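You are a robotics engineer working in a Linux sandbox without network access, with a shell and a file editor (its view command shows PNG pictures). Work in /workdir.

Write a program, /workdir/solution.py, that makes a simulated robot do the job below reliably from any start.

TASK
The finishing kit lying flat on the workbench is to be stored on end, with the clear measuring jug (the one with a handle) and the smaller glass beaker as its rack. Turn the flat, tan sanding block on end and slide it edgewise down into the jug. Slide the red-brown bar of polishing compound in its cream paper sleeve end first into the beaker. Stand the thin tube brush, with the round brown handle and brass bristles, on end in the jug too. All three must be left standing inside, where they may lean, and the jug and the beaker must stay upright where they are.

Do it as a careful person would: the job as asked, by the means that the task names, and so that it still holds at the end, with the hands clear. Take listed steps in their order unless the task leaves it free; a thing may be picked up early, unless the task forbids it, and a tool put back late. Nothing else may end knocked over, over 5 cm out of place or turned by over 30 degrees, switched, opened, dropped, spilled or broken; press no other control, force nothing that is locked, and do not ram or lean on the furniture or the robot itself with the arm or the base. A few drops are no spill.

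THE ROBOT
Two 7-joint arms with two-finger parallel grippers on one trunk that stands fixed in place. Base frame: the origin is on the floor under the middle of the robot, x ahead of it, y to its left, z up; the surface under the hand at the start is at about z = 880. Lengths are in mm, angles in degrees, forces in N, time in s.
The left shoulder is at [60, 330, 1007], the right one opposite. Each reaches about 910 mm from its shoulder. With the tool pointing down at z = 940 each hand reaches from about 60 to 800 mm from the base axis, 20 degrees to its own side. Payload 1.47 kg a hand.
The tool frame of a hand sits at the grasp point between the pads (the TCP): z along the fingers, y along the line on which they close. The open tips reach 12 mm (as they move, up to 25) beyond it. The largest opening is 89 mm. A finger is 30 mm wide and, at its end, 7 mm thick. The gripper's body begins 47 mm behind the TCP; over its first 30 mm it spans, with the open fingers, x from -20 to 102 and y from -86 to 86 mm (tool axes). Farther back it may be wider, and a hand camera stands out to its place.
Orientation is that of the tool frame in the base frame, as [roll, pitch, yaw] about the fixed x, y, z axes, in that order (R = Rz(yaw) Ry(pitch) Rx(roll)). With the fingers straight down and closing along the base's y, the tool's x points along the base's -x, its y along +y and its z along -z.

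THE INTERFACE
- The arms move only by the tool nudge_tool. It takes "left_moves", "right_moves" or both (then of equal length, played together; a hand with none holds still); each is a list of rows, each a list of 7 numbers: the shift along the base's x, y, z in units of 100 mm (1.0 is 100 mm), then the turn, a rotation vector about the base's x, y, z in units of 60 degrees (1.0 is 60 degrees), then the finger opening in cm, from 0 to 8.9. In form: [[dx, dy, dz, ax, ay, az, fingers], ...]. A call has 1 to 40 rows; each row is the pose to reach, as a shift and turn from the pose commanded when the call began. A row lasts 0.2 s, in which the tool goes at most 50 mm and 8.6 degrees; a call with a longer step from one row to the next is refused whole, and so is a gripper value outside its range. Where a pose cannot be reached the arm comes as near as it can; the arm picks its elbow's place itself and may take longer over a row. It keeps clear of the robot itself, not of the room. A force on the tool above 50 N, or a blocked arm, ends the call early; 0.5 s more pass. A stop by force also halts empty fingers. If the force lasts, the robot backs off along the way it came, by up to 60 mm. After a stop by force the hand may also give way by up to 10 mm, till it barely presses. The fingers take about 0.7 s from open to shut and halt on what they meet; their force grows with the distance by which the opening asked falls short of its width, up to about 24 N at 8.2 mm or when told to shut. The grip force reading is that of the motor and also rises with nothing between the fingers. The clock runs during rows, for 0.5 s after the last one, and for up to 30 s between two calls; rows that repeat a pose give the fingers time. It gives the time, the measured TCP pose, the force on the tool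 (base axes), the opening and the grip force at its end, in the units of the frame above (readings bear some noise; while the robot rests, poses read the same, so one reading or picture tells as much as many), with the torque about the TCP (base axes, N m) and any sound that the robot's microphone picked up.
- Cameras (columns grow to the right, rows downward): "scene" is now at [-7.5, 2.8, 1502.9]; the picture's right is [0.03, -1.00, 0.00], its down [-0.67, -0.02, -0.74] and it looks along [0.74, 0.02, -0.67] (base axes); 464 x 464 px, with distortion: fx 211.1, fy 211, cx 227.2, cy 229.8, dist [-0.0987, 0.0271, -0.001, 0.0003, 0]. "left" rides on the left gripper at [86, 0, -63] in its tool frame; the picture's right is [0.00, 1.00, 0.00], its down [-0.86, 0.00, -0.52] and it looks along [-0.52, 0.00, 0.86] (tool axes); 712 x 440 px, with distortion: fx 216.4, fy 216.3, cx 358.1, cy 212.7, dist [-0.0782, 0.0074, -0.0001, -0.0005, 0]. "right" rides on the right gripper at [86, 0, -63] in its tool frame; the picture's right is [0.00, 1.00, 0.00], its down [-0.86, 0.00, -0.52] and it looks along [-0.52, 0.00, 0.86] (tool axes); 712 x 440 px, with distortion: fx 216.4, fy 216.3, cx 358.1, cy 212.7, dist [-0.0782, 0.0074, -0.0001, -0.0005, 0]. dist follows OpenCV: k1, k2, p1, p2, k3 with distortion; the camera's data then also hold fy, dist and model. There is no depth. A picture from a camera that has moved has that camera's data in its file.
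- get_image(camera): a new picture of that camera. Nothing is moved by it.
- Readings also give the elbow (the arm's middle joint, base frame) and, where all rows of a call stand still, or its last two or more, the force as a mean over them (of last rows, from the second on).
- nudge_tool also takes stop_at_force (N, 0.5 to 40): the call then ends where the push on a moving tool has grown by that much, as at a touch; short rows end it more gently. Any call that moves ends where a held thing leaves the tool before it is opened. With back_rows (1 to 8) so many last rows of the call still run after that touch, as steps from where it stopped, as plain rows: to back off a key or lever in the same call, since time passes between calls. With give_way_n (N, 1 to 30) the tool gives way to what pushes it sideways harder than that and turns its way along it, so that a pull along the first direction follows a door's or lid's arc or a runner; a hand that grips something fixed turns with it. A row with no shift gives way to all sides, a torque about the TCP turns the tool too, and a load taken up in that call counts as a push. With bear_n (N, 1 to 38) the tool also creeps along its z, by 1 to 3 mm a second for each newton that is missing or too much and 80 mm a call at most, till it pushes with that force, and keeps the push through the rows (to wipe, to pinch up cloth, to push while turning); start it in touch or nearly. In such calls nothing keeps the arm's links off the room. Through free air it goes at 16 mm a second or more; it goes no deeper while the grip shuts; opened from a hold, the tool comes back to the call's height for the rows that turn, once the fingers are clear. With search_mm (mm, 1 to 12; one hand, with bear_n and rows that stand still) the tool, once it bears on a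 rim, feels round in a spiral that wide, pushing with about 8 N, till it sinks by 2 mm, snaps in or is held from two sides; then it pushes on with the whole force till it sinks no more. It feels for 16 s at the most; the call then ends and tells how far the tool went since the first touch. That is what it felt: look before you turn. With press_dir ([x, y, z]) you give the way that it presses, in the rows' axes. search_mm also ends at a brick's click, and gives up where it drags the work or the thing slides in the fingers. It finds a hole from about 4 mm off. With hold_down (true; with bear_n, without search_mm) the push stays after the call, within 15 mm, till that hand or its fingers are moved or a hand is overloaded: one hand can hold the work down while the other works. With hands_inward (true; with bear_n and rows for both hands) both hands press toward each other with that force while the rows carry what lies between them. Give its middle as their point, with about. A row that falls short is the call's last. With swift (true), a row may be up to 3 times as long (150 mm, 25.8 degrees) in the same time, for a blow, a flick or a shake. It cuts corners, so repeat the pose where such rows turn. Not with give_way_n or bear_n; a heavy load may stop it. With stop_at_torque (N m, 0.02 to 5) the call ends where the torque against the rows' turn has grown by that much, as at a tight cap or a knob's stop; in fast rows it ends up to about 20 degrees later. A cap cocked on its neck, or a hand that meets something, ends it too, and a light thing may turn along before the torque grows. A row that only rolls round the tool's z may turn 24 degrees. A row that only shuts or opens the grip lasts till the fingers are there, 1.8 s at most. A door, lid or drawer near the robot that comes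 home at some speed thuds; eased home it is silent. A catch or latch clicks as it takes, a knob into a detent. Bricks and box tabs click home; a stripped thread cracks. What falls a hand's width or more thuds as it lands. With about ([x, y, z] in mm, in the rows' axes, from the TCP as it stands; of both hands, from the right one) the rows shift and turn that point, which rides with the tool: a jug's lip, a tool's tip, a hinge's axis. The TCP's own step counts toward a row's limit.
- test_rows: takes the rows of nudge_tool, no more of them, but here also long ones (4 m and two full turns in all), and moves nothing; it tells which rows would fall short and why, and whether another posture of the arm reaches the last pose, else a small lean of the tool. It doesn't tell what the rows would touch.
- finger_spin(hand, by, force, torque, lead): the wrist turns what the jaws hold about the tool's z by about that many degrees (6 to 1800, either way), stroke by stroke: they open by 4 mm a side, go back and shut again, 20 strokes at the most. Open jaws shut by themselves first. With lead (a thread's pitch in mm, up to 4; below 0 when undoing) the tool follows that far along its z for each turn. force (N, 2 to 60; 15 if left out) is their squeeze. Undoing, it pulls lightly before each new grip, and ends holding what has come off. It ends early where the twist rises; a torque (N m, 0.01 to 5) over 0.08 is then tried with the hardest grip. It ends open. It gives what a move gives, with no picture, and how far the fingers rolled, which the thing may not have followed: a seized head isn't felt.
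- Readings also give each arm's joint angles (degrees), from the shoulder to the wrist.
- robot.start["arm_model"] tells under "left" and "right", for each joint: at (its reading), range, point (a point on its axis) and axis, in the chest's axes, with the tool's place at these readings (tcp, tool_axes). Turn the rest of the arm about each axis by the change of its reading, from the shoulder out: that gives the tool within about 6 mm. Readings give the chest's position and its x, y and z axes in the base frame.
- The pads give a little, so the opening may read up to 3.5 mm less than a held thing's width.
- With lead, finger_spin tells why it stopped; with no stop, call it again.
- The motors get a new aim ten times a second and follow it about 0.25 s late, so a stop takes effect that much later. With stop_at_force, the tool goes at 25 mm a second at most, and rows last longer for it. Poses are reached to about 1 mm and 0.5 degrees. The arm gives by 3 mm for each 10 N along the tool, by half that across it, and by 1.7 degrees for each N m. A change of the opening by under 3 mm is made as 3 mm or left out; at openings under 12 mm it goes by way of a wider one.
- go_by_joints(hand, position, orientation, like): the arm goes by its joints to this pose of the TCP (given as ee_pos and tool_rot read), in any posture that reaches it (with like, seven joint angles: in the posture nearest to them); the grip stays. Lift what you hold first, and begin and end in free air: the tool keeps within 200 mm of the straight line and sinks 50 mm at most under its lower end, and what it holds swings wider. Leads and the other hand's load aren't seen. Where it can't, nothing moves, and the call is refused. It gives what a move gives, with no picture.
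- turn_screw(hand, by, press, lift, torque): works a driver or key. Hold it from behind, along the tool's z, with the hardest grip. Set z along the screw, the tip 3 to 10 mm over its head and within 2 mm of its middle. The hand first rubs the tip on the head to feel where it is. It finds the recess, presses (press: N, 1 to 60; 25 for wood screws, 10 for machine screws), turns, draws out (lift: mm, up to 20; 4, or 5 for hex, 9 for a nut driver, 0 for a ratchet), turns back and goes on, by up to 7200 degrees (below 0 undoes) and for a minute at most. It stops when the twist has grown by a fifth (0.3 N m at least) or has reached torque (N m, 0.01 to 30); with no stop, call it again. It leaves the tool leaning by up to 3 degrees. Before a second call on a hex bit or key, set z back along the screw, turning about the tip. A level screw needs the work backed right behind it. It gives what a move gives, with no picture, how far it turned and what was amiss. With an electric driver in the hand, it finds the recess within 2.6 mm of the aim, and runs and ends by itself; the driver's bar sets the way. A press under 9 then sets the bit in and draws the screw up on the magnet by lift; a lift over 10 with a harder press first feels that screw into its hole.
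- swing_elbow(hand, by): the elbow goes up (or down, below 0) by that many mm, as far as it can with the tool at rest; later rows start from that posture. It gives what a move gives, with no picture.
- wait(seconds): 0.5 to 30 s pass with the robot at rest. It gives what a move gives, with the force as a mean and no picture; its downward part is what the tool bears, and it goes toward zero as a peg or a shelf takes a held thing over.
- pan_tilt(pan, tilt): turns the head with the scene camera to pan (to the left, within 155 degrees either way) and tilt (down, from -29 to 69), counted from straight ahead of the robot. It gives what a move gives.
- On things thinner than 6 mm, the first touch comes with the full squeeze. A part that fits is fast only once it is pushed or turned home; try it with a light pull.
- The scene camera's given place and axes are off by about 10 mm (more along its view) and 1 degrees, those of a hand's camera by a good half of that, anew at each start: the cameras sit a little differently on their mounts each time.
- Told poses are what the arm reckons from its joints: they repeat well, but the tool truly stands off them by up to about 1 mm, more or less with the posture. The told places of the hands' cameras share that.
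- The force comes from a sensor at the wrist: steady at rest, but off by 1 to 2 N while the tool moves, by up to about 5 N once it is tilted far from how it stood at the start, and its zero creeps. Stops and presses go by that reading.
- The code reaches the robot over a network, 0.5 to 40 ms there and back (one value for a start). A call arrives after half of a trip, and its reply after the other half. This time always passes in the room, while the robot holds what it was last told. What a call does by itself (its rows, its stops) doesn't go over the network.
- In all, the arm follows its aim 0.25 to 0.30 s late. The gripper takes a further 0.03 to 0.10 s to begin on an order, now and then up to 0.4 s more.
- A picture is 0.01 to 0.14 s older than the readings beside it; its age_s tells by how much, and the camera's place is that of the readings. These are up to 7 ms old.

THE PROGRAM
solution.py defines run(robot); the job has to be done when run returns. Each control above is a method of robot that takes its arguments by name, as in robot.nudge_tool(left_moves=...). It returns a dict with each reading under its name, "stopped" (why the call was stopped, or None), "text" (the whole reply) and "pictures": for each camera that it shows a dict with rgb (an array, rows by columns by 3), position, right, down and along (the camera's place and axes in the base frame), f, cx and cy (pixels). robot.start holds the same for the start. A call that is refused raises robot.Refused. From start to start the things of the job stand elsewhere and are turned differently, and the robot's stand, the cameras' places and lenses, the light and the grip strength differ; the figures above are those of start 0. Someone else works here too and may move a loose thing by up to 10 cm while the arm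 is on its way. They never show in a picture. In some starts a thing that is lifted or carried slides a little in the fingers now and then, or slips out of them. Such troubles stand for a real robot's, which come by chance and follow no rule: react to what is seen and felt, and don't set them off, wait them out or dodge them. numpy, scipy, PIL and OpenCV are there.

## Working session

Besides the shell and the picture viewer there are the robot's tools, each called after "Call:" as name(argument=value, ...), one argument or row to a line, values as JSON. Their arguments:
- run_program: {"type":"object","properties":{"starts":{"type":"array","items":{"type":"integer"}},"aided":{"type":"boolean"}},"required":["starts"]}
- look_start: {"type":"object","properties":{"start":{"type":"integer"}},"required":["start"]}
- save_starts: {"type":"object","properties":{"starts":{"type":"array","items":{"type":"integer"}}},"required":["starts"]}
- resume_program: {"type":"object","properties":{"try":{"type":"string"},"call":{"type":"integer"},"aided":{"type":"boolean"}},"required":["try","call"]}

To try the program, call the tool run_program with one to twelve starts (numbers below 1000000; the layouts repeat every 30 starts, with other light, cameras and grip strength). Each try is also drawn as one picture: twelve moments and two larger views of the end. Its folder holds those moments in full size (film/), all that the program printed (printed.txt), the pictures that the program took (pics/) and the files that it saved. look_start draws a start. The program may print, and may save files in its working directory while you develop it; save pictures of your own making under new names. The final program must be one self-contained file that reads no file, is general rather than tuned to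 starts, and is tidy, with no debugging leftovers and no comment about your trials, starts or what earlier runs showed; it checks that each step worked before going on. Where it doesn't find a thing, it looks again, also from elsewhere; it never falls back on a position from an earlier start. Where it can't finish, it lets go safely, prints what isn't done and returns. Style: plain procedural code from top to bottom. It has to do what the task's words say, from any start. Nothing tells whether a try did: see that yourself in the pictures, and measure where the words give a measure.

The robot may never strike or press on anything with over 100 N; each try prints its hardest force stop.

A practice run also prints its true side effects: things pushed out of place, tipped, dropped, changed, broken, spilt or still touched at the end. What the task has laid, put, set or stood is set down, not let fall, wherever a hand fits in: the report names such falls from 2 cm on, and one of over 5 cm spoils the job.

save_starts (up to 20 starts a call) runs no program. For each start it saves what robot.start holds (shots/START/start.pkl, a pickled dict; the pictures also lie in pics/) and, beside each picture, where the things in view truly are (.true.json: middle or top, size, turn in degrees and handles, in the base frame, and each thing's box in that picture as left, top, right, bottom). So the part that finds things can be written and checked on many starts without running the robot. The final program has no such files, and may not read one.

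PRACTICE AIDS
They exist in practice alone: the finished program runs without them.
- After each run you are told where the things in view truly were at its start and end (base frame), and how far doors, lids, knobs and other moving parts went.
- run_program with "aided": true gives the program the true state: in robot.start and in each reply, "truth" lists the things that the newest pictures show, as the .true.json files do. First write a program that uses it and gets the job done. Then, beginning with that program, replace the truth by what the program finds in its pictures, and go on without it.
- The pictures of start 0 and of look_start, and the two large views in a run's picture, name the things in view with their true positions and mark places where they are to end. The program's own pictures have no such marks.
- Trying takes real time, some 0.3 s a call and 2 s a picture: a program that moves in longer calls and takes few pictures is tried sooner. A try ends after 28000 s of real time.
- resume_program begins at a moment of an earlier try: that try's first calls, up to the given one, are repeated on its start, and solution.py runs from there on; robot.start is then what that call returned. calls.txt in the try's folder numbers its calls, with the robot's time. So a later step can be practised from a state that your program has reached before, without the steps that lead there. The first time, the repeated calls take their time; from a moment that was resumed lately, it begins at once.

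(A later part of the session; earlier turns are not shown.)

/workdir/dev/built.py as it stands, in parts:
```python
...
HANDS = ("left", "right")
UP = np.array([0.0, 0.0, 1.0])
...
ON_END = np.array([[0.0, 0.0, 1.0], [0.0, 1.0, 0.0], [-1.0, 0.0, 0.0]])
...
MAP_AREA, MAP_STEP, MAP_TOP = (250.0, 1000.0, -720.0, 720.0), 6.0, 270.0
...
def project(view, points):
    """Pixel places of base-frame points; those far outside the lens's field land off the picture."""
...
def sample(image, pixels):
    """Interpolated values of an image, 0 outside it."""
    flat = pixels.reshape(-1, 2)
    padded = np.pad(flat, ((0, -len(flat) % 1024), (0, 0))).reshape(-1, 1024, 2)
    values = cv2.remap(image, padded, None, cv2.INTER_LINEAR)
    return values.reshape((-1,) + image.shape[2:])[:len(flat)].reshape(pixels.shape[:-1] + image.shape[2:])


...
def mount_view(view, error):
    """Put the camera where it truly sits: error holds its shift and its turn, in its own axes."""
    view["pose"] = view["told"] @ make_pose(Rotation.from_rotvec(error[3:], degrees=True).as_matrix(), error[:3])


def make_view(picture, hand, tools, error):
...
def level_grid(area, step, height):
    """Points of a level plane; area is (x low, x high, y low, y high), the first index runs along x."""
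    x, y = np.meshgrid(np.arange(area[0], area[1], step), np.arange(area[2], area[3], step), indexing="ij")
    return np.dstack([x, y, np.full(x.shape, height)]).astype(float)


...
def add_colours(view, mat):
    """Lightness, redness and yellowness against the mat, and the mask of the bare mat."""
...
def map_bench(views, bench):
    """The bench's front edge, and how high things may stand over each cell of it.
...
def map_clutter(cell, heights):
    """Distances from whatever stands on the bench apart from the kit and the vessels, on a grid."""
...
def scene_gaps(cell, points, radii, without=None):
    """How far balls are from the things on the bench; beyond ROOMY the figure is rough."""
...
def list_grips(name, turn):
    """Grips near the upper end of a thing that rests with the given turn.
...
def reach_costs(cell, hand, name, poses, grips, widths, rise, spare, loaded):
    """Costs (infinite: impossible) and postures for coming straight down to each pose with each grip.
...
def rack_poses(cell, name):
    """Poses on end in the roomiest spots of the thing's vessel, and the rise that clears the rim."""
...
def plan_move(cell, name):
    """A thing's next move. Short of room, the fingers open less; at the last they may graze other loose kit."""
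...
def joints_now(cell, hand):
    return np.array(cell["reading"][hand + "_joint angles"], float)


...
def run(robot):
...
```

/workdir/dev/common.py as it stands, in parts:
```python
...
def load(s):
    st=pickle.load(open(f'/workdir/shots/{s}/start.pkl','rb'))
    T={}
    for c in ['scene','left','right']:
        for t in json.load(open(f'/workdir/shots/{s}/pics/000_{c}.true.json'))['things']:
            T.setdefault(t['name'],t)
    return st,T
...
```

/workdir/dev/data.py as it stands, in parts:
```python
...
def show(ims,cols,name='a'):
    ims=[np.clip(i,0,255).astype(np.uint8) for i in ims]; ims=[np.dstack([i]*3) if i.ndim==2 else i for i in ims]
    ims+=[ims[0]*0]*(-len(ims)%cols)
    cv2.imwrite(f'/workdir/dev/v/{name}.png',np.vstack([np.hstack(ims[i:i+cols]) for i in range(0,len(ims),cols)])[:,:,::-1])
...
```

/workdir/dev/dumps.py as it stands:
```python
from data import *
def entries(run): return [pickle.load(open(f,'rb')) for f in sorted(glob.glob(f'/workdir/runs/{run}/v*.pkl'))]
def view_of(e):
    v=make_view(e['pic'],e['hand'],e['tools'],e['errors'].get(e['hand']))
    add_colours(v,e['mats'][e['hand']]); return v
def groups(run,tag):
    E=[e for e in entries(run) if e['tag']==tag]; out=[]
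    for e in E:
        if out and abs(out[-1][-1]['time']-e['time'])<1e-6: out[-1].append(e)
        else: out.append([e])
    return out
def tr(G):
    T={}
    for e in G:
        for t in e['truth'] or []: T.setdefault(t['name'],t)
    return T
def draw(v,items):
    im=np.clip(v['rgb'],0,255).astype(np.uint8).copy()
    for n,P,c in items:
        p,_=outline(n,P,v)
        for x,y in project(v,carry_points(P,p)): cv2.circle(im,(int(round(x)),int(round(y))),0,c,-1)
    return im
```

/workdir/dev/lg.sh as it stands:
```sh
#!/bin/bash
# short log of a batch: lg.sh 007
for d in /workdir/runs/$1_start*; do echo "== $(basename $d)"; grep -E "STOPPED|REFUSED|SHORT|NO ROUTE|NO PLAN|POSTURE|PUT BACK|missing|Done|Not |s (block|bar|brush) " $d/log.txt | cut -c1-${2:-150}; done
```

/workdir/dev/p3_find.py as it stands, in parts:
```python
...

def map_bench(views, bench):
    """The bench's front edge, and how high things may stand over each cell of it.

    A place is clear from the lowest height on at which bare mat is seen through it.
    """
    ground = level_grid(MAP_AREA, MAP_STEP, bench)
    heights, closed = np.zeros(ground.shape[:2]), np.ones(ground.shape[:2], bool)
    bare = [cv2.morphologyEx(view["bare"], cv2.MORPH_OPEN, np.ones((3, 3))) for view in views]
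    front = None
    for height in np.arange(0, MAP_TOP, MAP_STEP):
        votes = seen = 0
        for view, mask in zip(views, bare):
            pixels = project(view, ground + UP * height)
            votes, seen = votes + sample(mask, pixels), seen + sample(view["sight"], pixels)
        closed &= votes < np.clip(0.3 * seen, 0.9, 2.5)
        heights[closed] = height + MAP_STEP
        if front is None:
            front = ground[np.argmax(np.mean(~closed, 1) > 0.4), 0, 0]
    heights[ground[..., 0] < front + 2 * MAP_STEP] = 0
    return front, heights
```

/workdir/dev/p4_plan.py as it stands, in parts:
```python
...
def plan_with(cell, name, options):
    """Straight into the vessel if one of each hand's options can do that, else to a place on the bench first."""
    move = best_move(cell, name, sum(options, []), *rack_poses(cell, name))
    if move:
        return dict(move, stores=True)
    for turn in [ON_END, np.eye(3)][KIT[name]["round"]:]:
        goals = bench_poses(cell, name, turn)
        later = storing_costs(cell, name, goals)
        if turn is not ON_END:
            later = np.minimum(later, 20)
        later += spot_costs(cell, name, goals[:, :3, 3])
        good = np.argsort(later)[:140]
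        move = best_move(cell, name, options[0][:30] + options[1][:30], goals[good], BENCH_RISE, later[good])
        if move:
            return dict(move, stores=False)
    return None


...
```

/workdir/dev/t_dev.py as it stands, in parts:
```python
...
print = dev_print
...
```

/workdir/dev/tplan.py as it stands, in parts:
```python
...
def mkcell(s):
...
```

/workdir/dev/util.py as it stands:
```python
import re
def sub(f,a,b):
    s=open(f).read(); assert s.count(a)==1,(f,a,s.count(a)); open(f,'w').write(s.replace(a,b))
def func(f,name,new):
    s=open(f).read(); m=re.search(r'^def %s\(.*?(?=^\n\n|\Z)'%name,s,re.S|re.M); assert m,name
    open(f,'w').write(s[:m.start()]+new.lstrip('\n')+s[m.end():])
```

```bash
cd /workdir/dev; ./lg.sh 010 100 | grep -v "s survey" | sed 's/; the commanded.*//; s/  */ /g' | awk '/^==/{print; next} {print}' | grep -v -E "^[0-9]+s (block|bar|brush)" | uniq -c | cut -c5-110; awk '/s bar/{c++} c>=1&&c<=2' ../runs/010_start107/log.txt | grep -v "^     " | cut -c1-120 | head -50
```

```text
  1 == 010_start107
  2  NO PLAN bar
  2  NO PLAN brush
  1 Not done: the bar of polishing compound is not in the beaker; the tube brush is not in the jug.
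  1 == 010_start110
  2  STOPPED nudge_tool stopped in row 5 (right hand): the held thing left the tool
  1  STOPPED go_by_joints stopped (left hand): the held thing left the tool
  1  SHORT left 54.0
  1  POSTURE OFF left [ 6. 0. -1. 1. -18. -3. 45.] [ 10. 7. 1. 106. 17. 70. 87.]
  1  STOPPED nudge_tool stopped in row 5 (left hand): the held thing left the tool
  1 Done: all three things stand in their vessels.
  1 == 010_start111
  1  STOPPED nudge_tool stopped in row 5 (left hand): the held thing left the tool
  1 Done: all three things stand in their vessels.
  1 == 010_start116
  1  STOPPED nudge_tool stopped in row 5 (right hand): the held thing left the tool
  1 Done: all three things stand in their vessels.
  1 == 010_start119
  1 Done: all three things stand in their vessels.
  1 == 010_start94
  1  STOPPED nudge_tool stopped in row 5 (right hand): the held thing left the tool
  2  STOPPED go_by_joints stopped (right hand): the held thing left the tool
  1  STOPPED nudge_tool stopped in row 2 (right hand): the held thing left the tool
  1 Done: all three things stand in their vessels.
  1 == 010_start97
  1 Done: all three things stand in their vessels.
  1 == 010_start98
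  1  STOPPED nudge_tool stopped in row 5 (right hand): the held thing left the tool
  1 Done: all three things stand in their vessels.
157s bar left stage 23.1 10 10 [655. 207.] [612. 190.] [-47.  -0.  16.]
   again bar 0.63 0.9 0.34
   feel 70.1 of 70.0 False
   again bar 0.6 0.6 0.3
   grip 35.9 23.0 [-0.  -1.3 -0.7]
   look 0.6 0.7 430.0 45.0
   in hand 0.57 [-3.6  0.  -3.7] 0.6
   feel 67.6 of 84.0 True
224s bar left stage 24.4 10 10 [612. 190.] [612. 190.] [-9. -0. 16.]
   again bar 0.57 3.9 0.14
   feel 70.2 of 70.0 False
   again bar 0.45 2.9 0.27
   grip 35.9 22.9 [ 0.9 -0.1  0.1]
   look 0.6 0.7 430.0 30.0
   in hand 0.48 [-2.7  0.  -1.3] -1.1
   feel 68.1 of 84.0 True
```

```bash
cd /workdir/dev; cat > real.py <<'E'
from tplan import *
from dumps import entries,view_of,draw
warnings.filterwarnings("ignore")
def real_cell(run):
    s=int(run.split('start')[1]); f='v/cell_%s.pkl'%run; cell=mkcell(s%30)
    E=entries(run); later=next(e for e in E if e['tag']!='survey')
    V=[view_of(dict(e,errors=later['errors'],mats=later['mats'])) for e in E if e['tag']=='survey']
    for v in V: pass
    cell['poses']=dict(later['poses']); cell['bench']=later['bench']
    cell['front'],H=map_bench(V,cell['bench']); cell['clutter']=map_clutter(cell,H)
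    return cell,V,H
def map_image(cell,H,V):
    im=cv2.applyColorMap(np.uint8(H*.9),cv2.COLORMAP_JET)[...,::-1]; C=cell['clutter'][...,2]<=0; im[~C]=im[~C]//3
    pts=level_grid(MAP_AREA,1.5,cell['bench']+5); L=[]
    for v in V:
        px=project(v,pts); L.append(np.where(sample(v['sight'],px)[...,None]>.9,sample(v['rgb'],px),np.nan))
    top=np.nan_to_num(np.nanmedian(L,0))*1.3
    im=cv2.resize(im,top.shape[1::-1],interpolation=cv2.INTER_NEAREST)
    return [i[::-1,::-1][:360,100:-100] for i in (im,top)]
E
cat > a.py <<'E'
from real import *
cell,V,H=real_cell('010_start107'); show(map_image(cell,H,V),1)
for name in ('bar','brush'):
    goals,rise=rack_poses(cell,name); print(name,np.unique(goals[:,:3,3],axis=0))
    for turn in (np.eye(3),ON_END)[:1+(name=='bar')]:
        grips,widths,scant=list_grips(name,turn)
        for c,l in ((cell,'real'),(dict(cell,clutter=cell['clutter']*0+99),'bare')):
            print('  ',l,[(int(np.isfinite(x).sum()),x.min().round(1)) for x in (reach_costs(c,h,name,goals,grips,widths,rise,8,True)[0] for h in HANDS)])
for n in ('jug','beaker'):
    P=cell['poses'][n][:3,3]; print(n,[int(scene_gaps(dict(cell,poses={}),(P+UP*z)[None],0)[0]) for z in (10,50,100,150)])
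E
python a.py
```

```text
bar [[739.7 199.5 943.8]]
   real [(242, np.float64(1.2)), (64, np.float64(2.1))]
   bare [(242, np.float64(1.2)), (64, np.float64(2.1))]
   real [(934, np.float64(0.9)), (80, np.float64(2.0))]
   bare [(934, np.float64(0.9)), (80, np.float64(2.0))]
brush [[ 740.8 -151.3  972.3]]
   real [(139, np.float64(0.7)), (375, np.float64(0.0))]
   bare [(139, np.float64(0.7)), (375, np.float64(0.0))]
jug [107, 112, 136, 160]
beaker [53, 63, 90, 116]
```

View /workdir/dev/v/a.png

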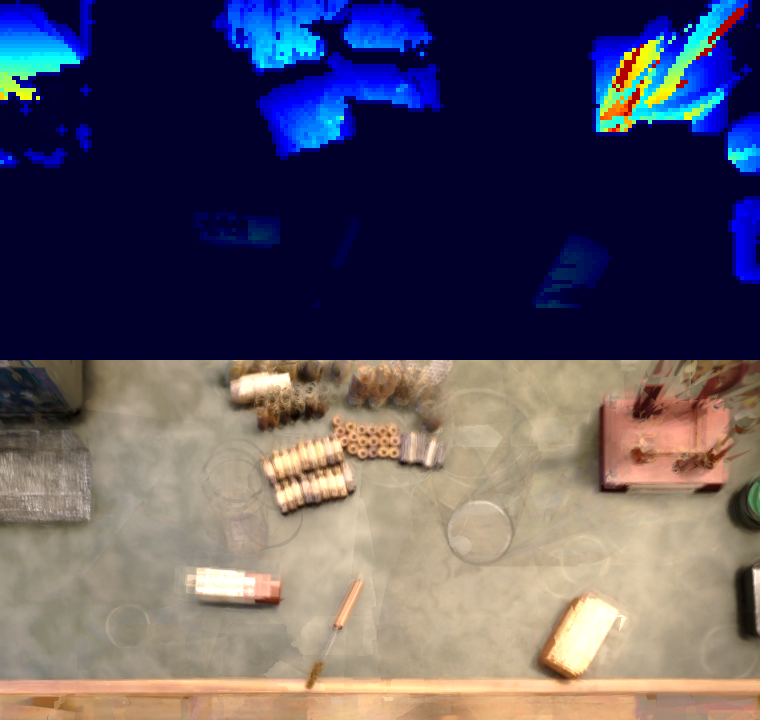

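```bash
cd /workdir/dev; cat > a.py <<'E'
from real import *
cell,V,H=real_cell('010_start107')
E=entries('010_start107'); e=next(e for e in E if e.get('name')=='bar'); r=[x for x in E if x['time']<158][-1]
cell['poses']=dict(e['poses']); cell['reading']=r['reading']; cell['states']['block']='stored'
print({n:p[:3,3].round() for n,p in cell['poses'].items()}, cell['front'],e['front'],cell['bench']); print([joints_now(cell,h).round() for h in HANDS])
goals,rise=rack_poses(cell,'bar'); print(np.unique(goals[:,:3,3],axis=0))
m=plan_move(cell,'bar'); print(m['stores'],m['cost'])
E
python a.py; sed -n '/s block right store/,/s bar left/p' ../runs/010_start107/log.txt | cut -c1-100 | tail -12
```

```text
{'jug': array([ 741., -151.,  880.]), 'beaker': array([740., 200., 880.]), 'block': array([ 742., -149.,  939.]), 'bar': array([655., 207., 893.]), 'brush': array([587.,  69., 887.])} 526.0 382.0 879.8470794775485
[array([-12., -40.,  12., 128., -10.,  65.,  36.]), array([-10., -40.,  11., 128., -11.,  65.,  37.])]
[[739.9 199.5 943.8]]
True 4.025696344912459
   look 0.9 0.8 430.0 30.0
   in hand 0.55 [2.7 0.1 0. ] 0.7
     jug [0.29, 0.23, 0.18, 0.31]
   rack 0.31 [ 1.7  0.5 -0. ]
   feel 154.4 of 171.0 True
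     jug [0.48, 0.13, 0.12, 0.48]
     beaker [0.62, 0.14, 0.13, 0.62]
     block inside 0.28 bench [0.26, 0.2, 0.19]
     bar inside 0.00 bench [0.64, 0.33, 0.33]
     brush inside 0.00 bench [0.5, 0.35, 0.31]
157s survey {'jug': 'standing', 'beaker': 'standing', 'block': 'stored', 'bar': 'loose', 'brush': 'l
157s bar left stage 23.1 10 10 [655. 207.] [612. 190.] [-47.  -0.  16.]
```

```bash
cd /workdir/dev; cat > a.py <<'E'
from real import *
for d in sorted(glob.glob('/workdir/runs/00[79]_*')+glob.glob('/workdir/runs/010_*')):
    run=d.split('/')[-1]; F=sorted(glob.glob(d+'/v*.pkl'))[:26]; E=[pickle.load(open(f,'rb')) for f in F]; later=next(e for e in E if e['tag']!='survey')
    V=[]
    for e in E:
        if e['tag']=='survey':
            v=make_view(e['pic'],e['hand'],e['tools'],None); mount_view(v,later['errors'][e['hand']]); add_colours(v,later['mats'][e['hand']]); V.append(v)
    g=level_grid(MAP_AREA,MAP_STEP,later['bench']); votes=seen=0
    for v in V:
        px=project(v,g); votes=votes+sample(cv2.morphologyEx(v['bare'],cv2.MORPH_OPEN,np.ones((3,3))),px); seen=seen+sample(v['sight'],px)
    a=np.mean(votes>=np.clip(.3*seen,.9,2.5),1); b=np.median((votes/np.maximum(seen,1))[:,40:-40],1)
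    f=lambda p:''.join(str(min(9,int(x*10))) for x in p[10:60])
    print(run[9:].ljust(3),int(later['front']),f(a),f(b))
E
python a.py
```

```text
60  424 00001111111000000009999999999888888888888777777778 00000110001100000008989999999999999999999999999998
64  424 00000000000000000008998888888777888888888888888889 00000000000000000008999999999999999999999999999999
71  424 00001110000000000009999999998777777778889888998889 01111100001000000008989999999988999999999999999999
72  472 00000000000000000000000000058888888888778888988888 00000000000000000000000000029999998888999989999999
73  472 00001111122111100110000000099999999988778888888888 00000000001100000000000000059999999988898999999998
78  472 00000000000000000000000000068888888878778888888888 00000000000000000000000000049999999999999999999999
88  424 00000000000000000007877777788778888888888888888888 00000000000000000006988888888999999999998999999999
89  424 10111111110000000008889999998878888888888888888889 11111110001000000009989999999999999999999999999999
72  472 00000000000000000000000000058888888888778888988888 00000000000000000000000000029999998888899989999999
73  472 00001111122110100000000000099999999988778888888888 00001111111100000000000000059999999988898999999988
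89  424 01111111110000000008888999998878888888888888888889 11111100011000000009999999999999999999999999999999
99  472 00000000000000000000000000059999888998888989999888 00000000000000000000000000039999999999999999999999
107 382 01123333233343222111100110110000000199999999988888 01112221112111111100110000000000000099999999999999
110 478 00000000001000000000000000038888899988888888888888 00000000000000000000000000019999999999999999999999
111 526 00000000000000000000000000000000000099998888877788 00000000000000000000000000000000000199999999999999
116 526 00000000000100000000000000000000000199999988887788 00000000000000000000000000000000000099999999999999
119 424 00011111100000000008888999998878888888888888888889 00001000011000000008989999999999999999999999999999
94  424 00000000000000000009999888888777888888888888888889 00000000000000000009989999999999999999999999999999
97  526 00112222222222211111111111111000000398888888887778 00111111111111100000000000000100000299999999999999
98  472 00011111011100000000000000049999999988778877777777 00111111111000000000000000029999999999999999998899
```

```bash
cd /workdir/dev; python - <<'E'
from util import *
func('p3_find.py','map_bench','''
def map_bench(views, bench):
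    """Where the mat begins, and how high things may stand over each cell of the bench.

    A place is clear from the lowest height on at which bare mat is seen through it.
    """
    ground = level_grid(MAP_AREA, MAP_STEP, bench)
    heights, closed = np.zeros(ground.shape[:2]), np.ones(ground.shape[:2], bool)
    bare = [cv2.morphologyEx(view["bare"], cv2.MORPH_OPEN, np.ones((3, 3))) for view in views]
    front = None
    for height in np.arange(0, MAP_TOP, MAP_STEP):
        votes = seen = 0
        for view, mask in zip(views, bare):
            pixels = project(view, ground + UP * height)
            votes, seen = votes + sample(mask, pixels), seen + sample(view["sight"], pixels)
        closed &= votes < np.clip(0.3 * seen, 0.9, 2.5)
        heights[closed] = height + MAP_STEP
        if front is None:
            share = np.median((votes / np.maximum(seen, 1))[:, 40:-40], 1)
            front = ground[np.argmax(np.correlate(share, np.repeat([-1, 1], 15), "same")[:75]), 0, 0]
    heights[ground[..., 0] < front + 2 * MAP_STEP] = 0
    return front, heights
''')
sub('p4_plan.py','''            later = np.minimum(later, 20)
''','''            elsewhere = np.linalg.norm((goals - cell["poses"][name])[:, :2, 3], axis=1) > 60
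            later = np.where(elsewhere, np.minimum(later, 20), later)
''')
E
cat > a.py <<'E'
from real import *
out=[]
for d in sorted(glob.glob('/workdir/runs/00[79]_*')+glob.glob('/workdir/runs/010_*')):
    run=d.split('/')[-1]; F=sorted(glob.glob(d+'/v*.pkl'))[:26]; E=[pickle.load(open(f,'rb')) for f in F]; later=next(e for e in E if e['tag']!='survey')
    V=[]
    for e in E:
        if e['tag']=='survey':
            v=make_view(e['pic'],e['hand'],e['tools'],None); mount_view(v,later['errors'][e['hand']]); add_colours(v,later['mats'][e['hand']]); V.append(v)
    f,H=map_bench(V,later['bench']); cell=dict(poses=later['poses'],bench=later['bench']); C=map_clutter(cell,H)
    out.append((run[9:],int(later['front']),int(f)))
    if len(out)>8:
        im=cv2.applyColorMap(np.uint8(H*.9),cv2.COLORMAP_JET)[...,::-1]; im[C[...,2]>0]//=3; pickle.dump((later['bench'],f,H),open('v/map_%s.pkl'%run,'wb'))
        globals().setdefault('ims',[]).append(np.pad(im[::-1,::-1],((1,1),(1,1),(0,0)),constant_values=255))
print(out); show(ims,4)
E
python a.py; grep -h -E "in hand|rack" ../runs/010*/log.txt | sed 's/  */ /g' | awk '$1=="rack" && ($2<0.32 || $0 ~ /[0-9][0-9]\./) || $1=="in" && ($3<0.42 || $0 ~ /[0-9][0-9]\./)' | paste - - - ; grep -h "inside" ../runs/0{09,10}*/log.txt | awk '{print $1, $3}' | sort | uniq -c | awk '{printf "%s:%s(%s) ", substr($2,1,2),$3,$1}'
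```

```text
[('60', 424, 424), ('64', 424, 424), ('71', 424, 424), ('72', 472, 478), ('73', 472, 472), ('78', 472, 478), ('88', 424, 424), ('89', 424, 424), ('72', 472, 478), ('73', 472, 472), ('89', 424, 424), ('99', 472, 478), ('107', 382, 526), ('110', 478, 478), ('111', 526, 526), ('116', 526, 526), ('119', 424, 424), ('94', 424, 424), ('97', 526, 526), ('98', 472, 478)]
 rack 0.31 [ 1.7 0.5 -0. ]	 in hand 0.41 [-3.7 0. 1.6] -2.3	 in hand 0.39 [-2.3 -0. 6.8] -4.8
 in hand 0.41 [-5.4 -0. 2.1] -3.0	 in hand 0.38 [-0.4 -0. 5.9] -4.4	 in hand 0.4 [-3.4 -0. 5. ] -4.8
 in hand 0.38 [-2.4 -0. 3.1] -3.0	 in hand 0.41 [-1.7 -0. 3.1] -3.0	 in hand 0.41 [-2. -0. 3.9] -3.8
 in hand 0.41 [-3.4 0. 4.4] -4.2	 in hand 0.4 [-2.3 0. 3.9] -3.8	 in hand 0.4 [-1.4 -0. 4.5] -4.4
 in hand 0.39 [-2.4 0. 2.7] -3.0	 in hand 0.37 [-27.3 -0. -16. ] -5.0	 in hand 0.38 [-27.3 -0. -16. ] -5.0
ba:0.00(46) ba:0.01(9) ba:0.38(2) ba:0.39(3) ba:0.40(5) ba:0.41(2) ba:0.42(1) ba:0.43(3) ba:0.44(3) ba:0.45(1) ba:0.46(1) ba:0.47(1) bl:0.00(34) bl:0.03(1) bl:0.04(1) bl:0.25(1) bl:0.27(1) bl:0.28(3) bl:0.29(1) bl:0.30(3) bl:0.31(2) bl:0.32(4) bl:0.33(1) bl:0.36(2) bl:0.37(4) bl:0.39(1) bl:0.40(1) bl:0.41(2) bl:0.43(2) bl:0.45(2) bl:0.46(4) bl:0.47(1) bl:0.48(1) bl:0.49(4) bl:0.50(1) bl:0.51(1) bl:0.53(3) bl:0.56(1) br:0.00(66) br:0.27(1) br:0.28(2) br:0.30(3) br:0.32(1) br:0.33(1) br:0.34(1) br:0.39(1) br:0.40(1) 
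```

View /workdir/dev/v/a.png

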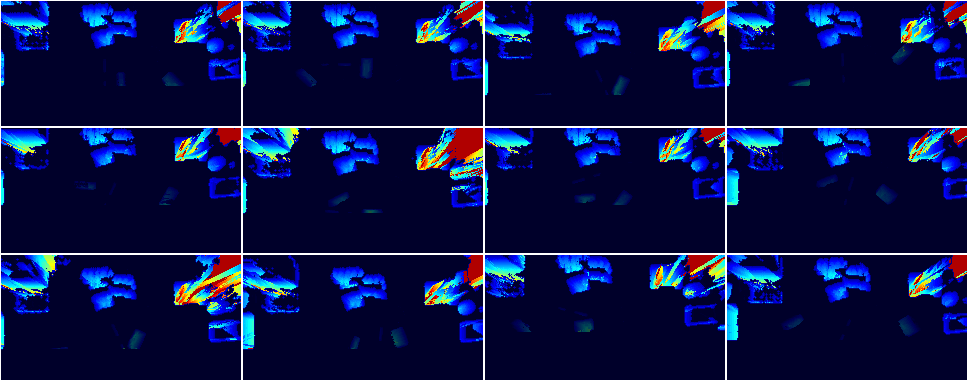

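```bash
cd /workdir/dev && cat mk.sh && ./mk.sh final && wc -l p[0-9]_*.py ../solution.py && python -m pyflakes ../solution.py; awk 'length>120' ../solution.py | wc -l; cat p0_head.py p1_geom.py
```

```text
#!/bin/bash
# mk.sh dev|final
cd /workdir/dev
if [ "$1" = final ]; then cat p[0-9]_*.py | grep -v '# DEV$' > ../solution.py; else cat p[0-9]_*.py t_dev.py > ../solution.py; fi
python -m pyflakes ../solution.py 2>/dev/null; python -c "import ast;ast.parse(open('/workdir/solution.py').read())"; wc -l ../solution.py
1375 ../solution.py
    62 p0_head.py
    98 p1_geom.py
   153 p2_cam.py
   300 p3_find.py
   365 p4_plan.py
   213 p5_move.py
   209 p6_job.py
  1375 ../solution.py
  2775 total
3
"""Store the finishing kit on end: block and brush in the jug, polishing bar in the beaker.

Lengths are in mm and angles in degrees. A pose is a 4 x 4 matrix in the base frame; most
functions take whole stacks of them. A kit thing's x axis runs along it to the end that goes
down, its y axis across its width and its z axis through its thickness.
"""
import itertools
import warnings

import cv2
import numpy as np
from scipy import ndimage
from scipy.optimize import least_squares
from scipy.sparse.csgraph import dijkstra
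from scipy.spatial.distance import cdist
from scipy.spatial.transform import Rotation

HANDS = ("left", "right")
UP = np.array([0.0, 0.0, 1.0])
WIDE_OPEN = 89.0
ELBOW_NEARLY_STRAIGHT, ELBOW_FAR_OUT = 33.0, 65.0
NOMINAL_BENCH = 880.0
WORK_AREA = (330.0, 950.0, -620.0, 620.0)
HAND_CAMERA = np.array([86.0, 0.0, -63.0])
ON_END = np.array([[0.0, 0.0, 1.0], [0.0, 1.0, 0.0], [-1.0, 0.0, 0.0]])
JOINT_WEIGHTS = np.array([1.0, 1.0, 0.8, 0.8, 0.6, 0.6, 0.3])
LEAST_JOINT_ROOM, JOINT_LEG = 6.0, 15.0
LEAST_GAP, TRAVEL_GAP, ROOMY = 2.5, 14.0, 25.0
GRIP_DEPTHS = (21, 25, 32, 45, 70)
BENCH_RISE, HOVER_GAP = 70.0, 12.0
PICK_SPARE, TIGHT_SPARE, RELEASE_SPARE = 30.0, 11.0, 8.0
MOST_TRIES = 8
EDGE_ROUNDING = 0.9
TOUCH_FORCE, LEEWAY = 4.0, 8.0
THING_SCORE, VESSEL_SCORE, INSIDE_SCORE, HELD_SCORE, BETWEEN_SCORE = 0.40, 0.29, 0.25, 0.36, 0.2
MAP_AREA, MAP_STEP, MAP_TOP = (250.0, 1000.0, -720.0, 720.0), 6.0, 270.0
# The left hand's places for looking over the bench (x, y, z, heading, lean); the right hand mirrors them.
SURVEY = [(450, 250, 1190, -90, 0), (520, 190, 1170, -75, 31), (430, 140, 1170, 0, 31), (620, 140, 1170, 0, 31),
          (620, 340, 1170, 0, 31), (430, 360, 1170, 35, 31)]
ELSEWHERE = [(450, 480, 1180, 20, 31), (610, 450, 1190, 10, 31), (660, 240, 1190, 0, 40), (530, 130, 1150, 0, 20),
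             SURVEY[-1]]

# Parts are boxes (low corner, high corner, tone); a tone is lightness, redness and yellowness against the mat.
KIT = {
    "block": dict(title="sanding block", size=(110, 62, 30), rack="jug", round=False,
                  parts=[((-55, -31, -12), (55, 31, 15), (0.55, 0.06, 0.15)),
                         ((-55, -31, -15), (55, 31, -12), (-0.10, 0.35, 0.20))]),
    "bar": dict(title="bar of polishing compound", size=(120, 36, 26), rack="beaker", round=False,
                parts=[((-60, -18, -13), (-24, 18, 13), (0.05, 0.28, 0.02)),
                       ((-24, -18, -13), (60, 18, 13), (0.48, 0.05, 0.07))]),
    "brush": dict(title="tube brush", size=(177, 14, 14), rack="jug", round=True,
                  parts=[((-88.5, -7, -7), (-13, 7, 7), (0.05, 0.25, 0.17)),
                         ((44, -5, -5), (88.5, 5, 5), (-0.50, 0.25, 0.35))]),
}
# A vessel's x axis points away from its spout, which on the jug is toward the handle.
VESSELS = {
    "jug": dict(height=145.0, rim=58.5, base=49.0, floor=4.0, spout=12.5,
                knobs=[((58, -13, 20), (102, 13, 132)), ((-72, -20, 125), (-58, 20, 145))],
                handle=[(x, y, 126) for x in (68, 76, 84) for y in (-5, 5)]),
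    "beaker": dict(height=95.0, rim=34.3, base=33.5, floor=4.0, spout=0.0, knobs=[], handle=[]),
}
TONE_WEIGHTS = np.array([1.0, 3.0, 1.5], np.float32)


# ---------------------------------------------------------------- poses and arms

def make_pose(turn=np.eye(3), place=(0, 0, 0)):
    turn, place = np.asarray(turn, float), np.asarray(place, float)
    pose = np.zeros(np.broadcast_shapes(turn.shape[:-2], place.shape[:-1]) + (4, 4))
    pose[..., :3, :3], pose[..., :3, 3], pose[..., 3, 3] = turn, place, 1
    return pose


def spin(axis, degrees):
    """Rotation matrices about one axis ('x', 'y', 'z') or about given unit vectors."""
    axis = np.eye(3)["xyz".index(axis)] if isinstance(axis, str) else axis
    vectors = axis * np.radians(degrees)[..., None]
    return Rotation.from_rotvec(vectors.reshape(-1, 3)).as_matrix().reshape(vectors.shape[:-1] + (3, 3))


def shifted(pose, shift):
    return make_pose(pose[..., :3, :3], pose[..., :3, 3] + shift)


def carry_points(pose, points):
    return points @ np.swapaxes(pose[..., :3, :3], -1, -2) + pose[..., None, :3, 3]


def turn_between(start, end):
    turn = end[..., :3, :3] @ np.swapaxes(start[..., :3, :3], -1, -2)
    return Rotation.from_matrix(turn).as_rotvec(degrees=True)


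def difference(one, other):
    """How far two poses are apart, a degree counting as a millimetre."""
    shift = one[..., :3, 3] - other[..., :3, 3]
    return np.linalg.norm(shift, axis=-1) + np.linalg.norm(turn_between(one, other), axis=-1)


def tool_pose(place, heading, lean):
    """Fingers down, the camera toward the heading, the tips swung that way by the lean."""
    return make_pose(spin("z", heading) @ spin("y", -np.asarray(lean)) @ spin("x", 180), place)


def read_arm(start, hand):
    model = start["arm_model"][hand]
    arm = {key: np.array(model[key], float) for key in ("at", "range", "point", "axis")}
    arm["chest"] = make_pose(np.transpose(start["chest axes"]), start["chest position"])
    arm["tool"] = make_pose(np.transpose(model["tool_axes"]), model["tcp"])
    arm["shoulder"] = carry_points(arm["chest"], arm["point"])[0]
    return arm


def arm_chain(arm, joints):
    """Tool poses, joint places and joint axes for a stack of postures."""
    frame, places, axes = np.tile(arm["chest"], (len(joints), 1, 1)), [], []
    for j, (point, axis) in enumerate(zip(arm["point"], arm["axis"])):
        places.append(frame[:, :3, :3] @ point + frame[:, :3, 3])
        axes.append(frame[:, :3, :3] @ axis)
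        turn = spin(axis, joints[:, j] - arm["at"][j])
        frame = frame @ make_pose(turn, point - turn @ point)
    return frame @ arm["tool"], np.stack(places, 1), np.stack(axes, 1)


def solve_joints(arm, targets, seeds=None):
    """Postures for a stack of tool poses, and the room each has to its limits (below 0: none).

    From seeds the joints move as little as they can, as the robot's own do on a straight way;
    without seeds the elbow is drawn upward.
    """
    if seeds is None:
        reach = targets[:, :3, 3] - arm["shoulder"]
        bearing = np.degrees(np.arctan2(reach[:, 1], reach[:, 0]))
        joints = np.tile([0.0, -10, 0, 100, 0, 80, 0], (len(targets), 1))
        joints[:, 0] = bearing * np.sign(arm["axis"][0, 2])
        tools, _, axes = arm_chain(arm, joints)
        rest = Rotation.from_rotvec(turn_between(tools, targets), degrees=True).as_quat(canonical=True)
        joints[:, 6] = 2 * np.degrees(np.arctan2(np.sum(rest[:, :3] * axes[:, 6], 1), rest[:, 3]))
    else:
        joints = np.array(np.broadcast_to(seeds, (len(targets), 7)), float)
    lever = 250.0
    for pull in [0.5] * 14 * (seeds is None) + [0.0] * 7:
        tools, places, axes = arm_chain(arm, joints)
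        miss = np.hstack([(targets[:, :3, 3] - tools[:, :3, 3]) / lever, np.radians(turn_between(tools, targets))])
        jac = np.concatenate([np.cross(axes, tools[:, None, :3, 3] - places) / lever, axes], 2).transpose(0, 2, 1)
        wish = -pull * np.radians(joints) * [0, 0, 1, 0, 0.5, 0, 0]
        left = miss[..., None] - jac @ wish[..., None]
        damped = jac @ jac.transpose(0, 2, 1) + 1e-3 * np.eye(6)
        step = np.degrees(wish + (jac.transpose(0, 2, 1) @ np.linalg.solve(damped, left))[..., 0])
        joints += step / np.maximum(1, np.abs(step).max(1, keepdims=True) / 20)
    room = np.minimum(joints - arm["range"][:, 0], arm["range"][:, 1] - joints).min(1)
    room = np.minimum(room, joints[:, 3] - ELBOW_NEARLY_STRAIGHT)
    if seeds is None:
        room = np.minimum(room, ELBOW_FAR_OUT - np.abs(joints[:, 2]))
    return joints, np.where(np.linalg.norm(miss, axis=1) < 0.004, room, -99.0)


def tip_reach(opening):
    """How far the fingertips stand beyond the grasp point; they swing on 55 mm links."""
    return np.sqrt(55.0 ** 2 - (opening / 2 - 9) ** 2) - 30
python3.13: No module named pyflakes
```

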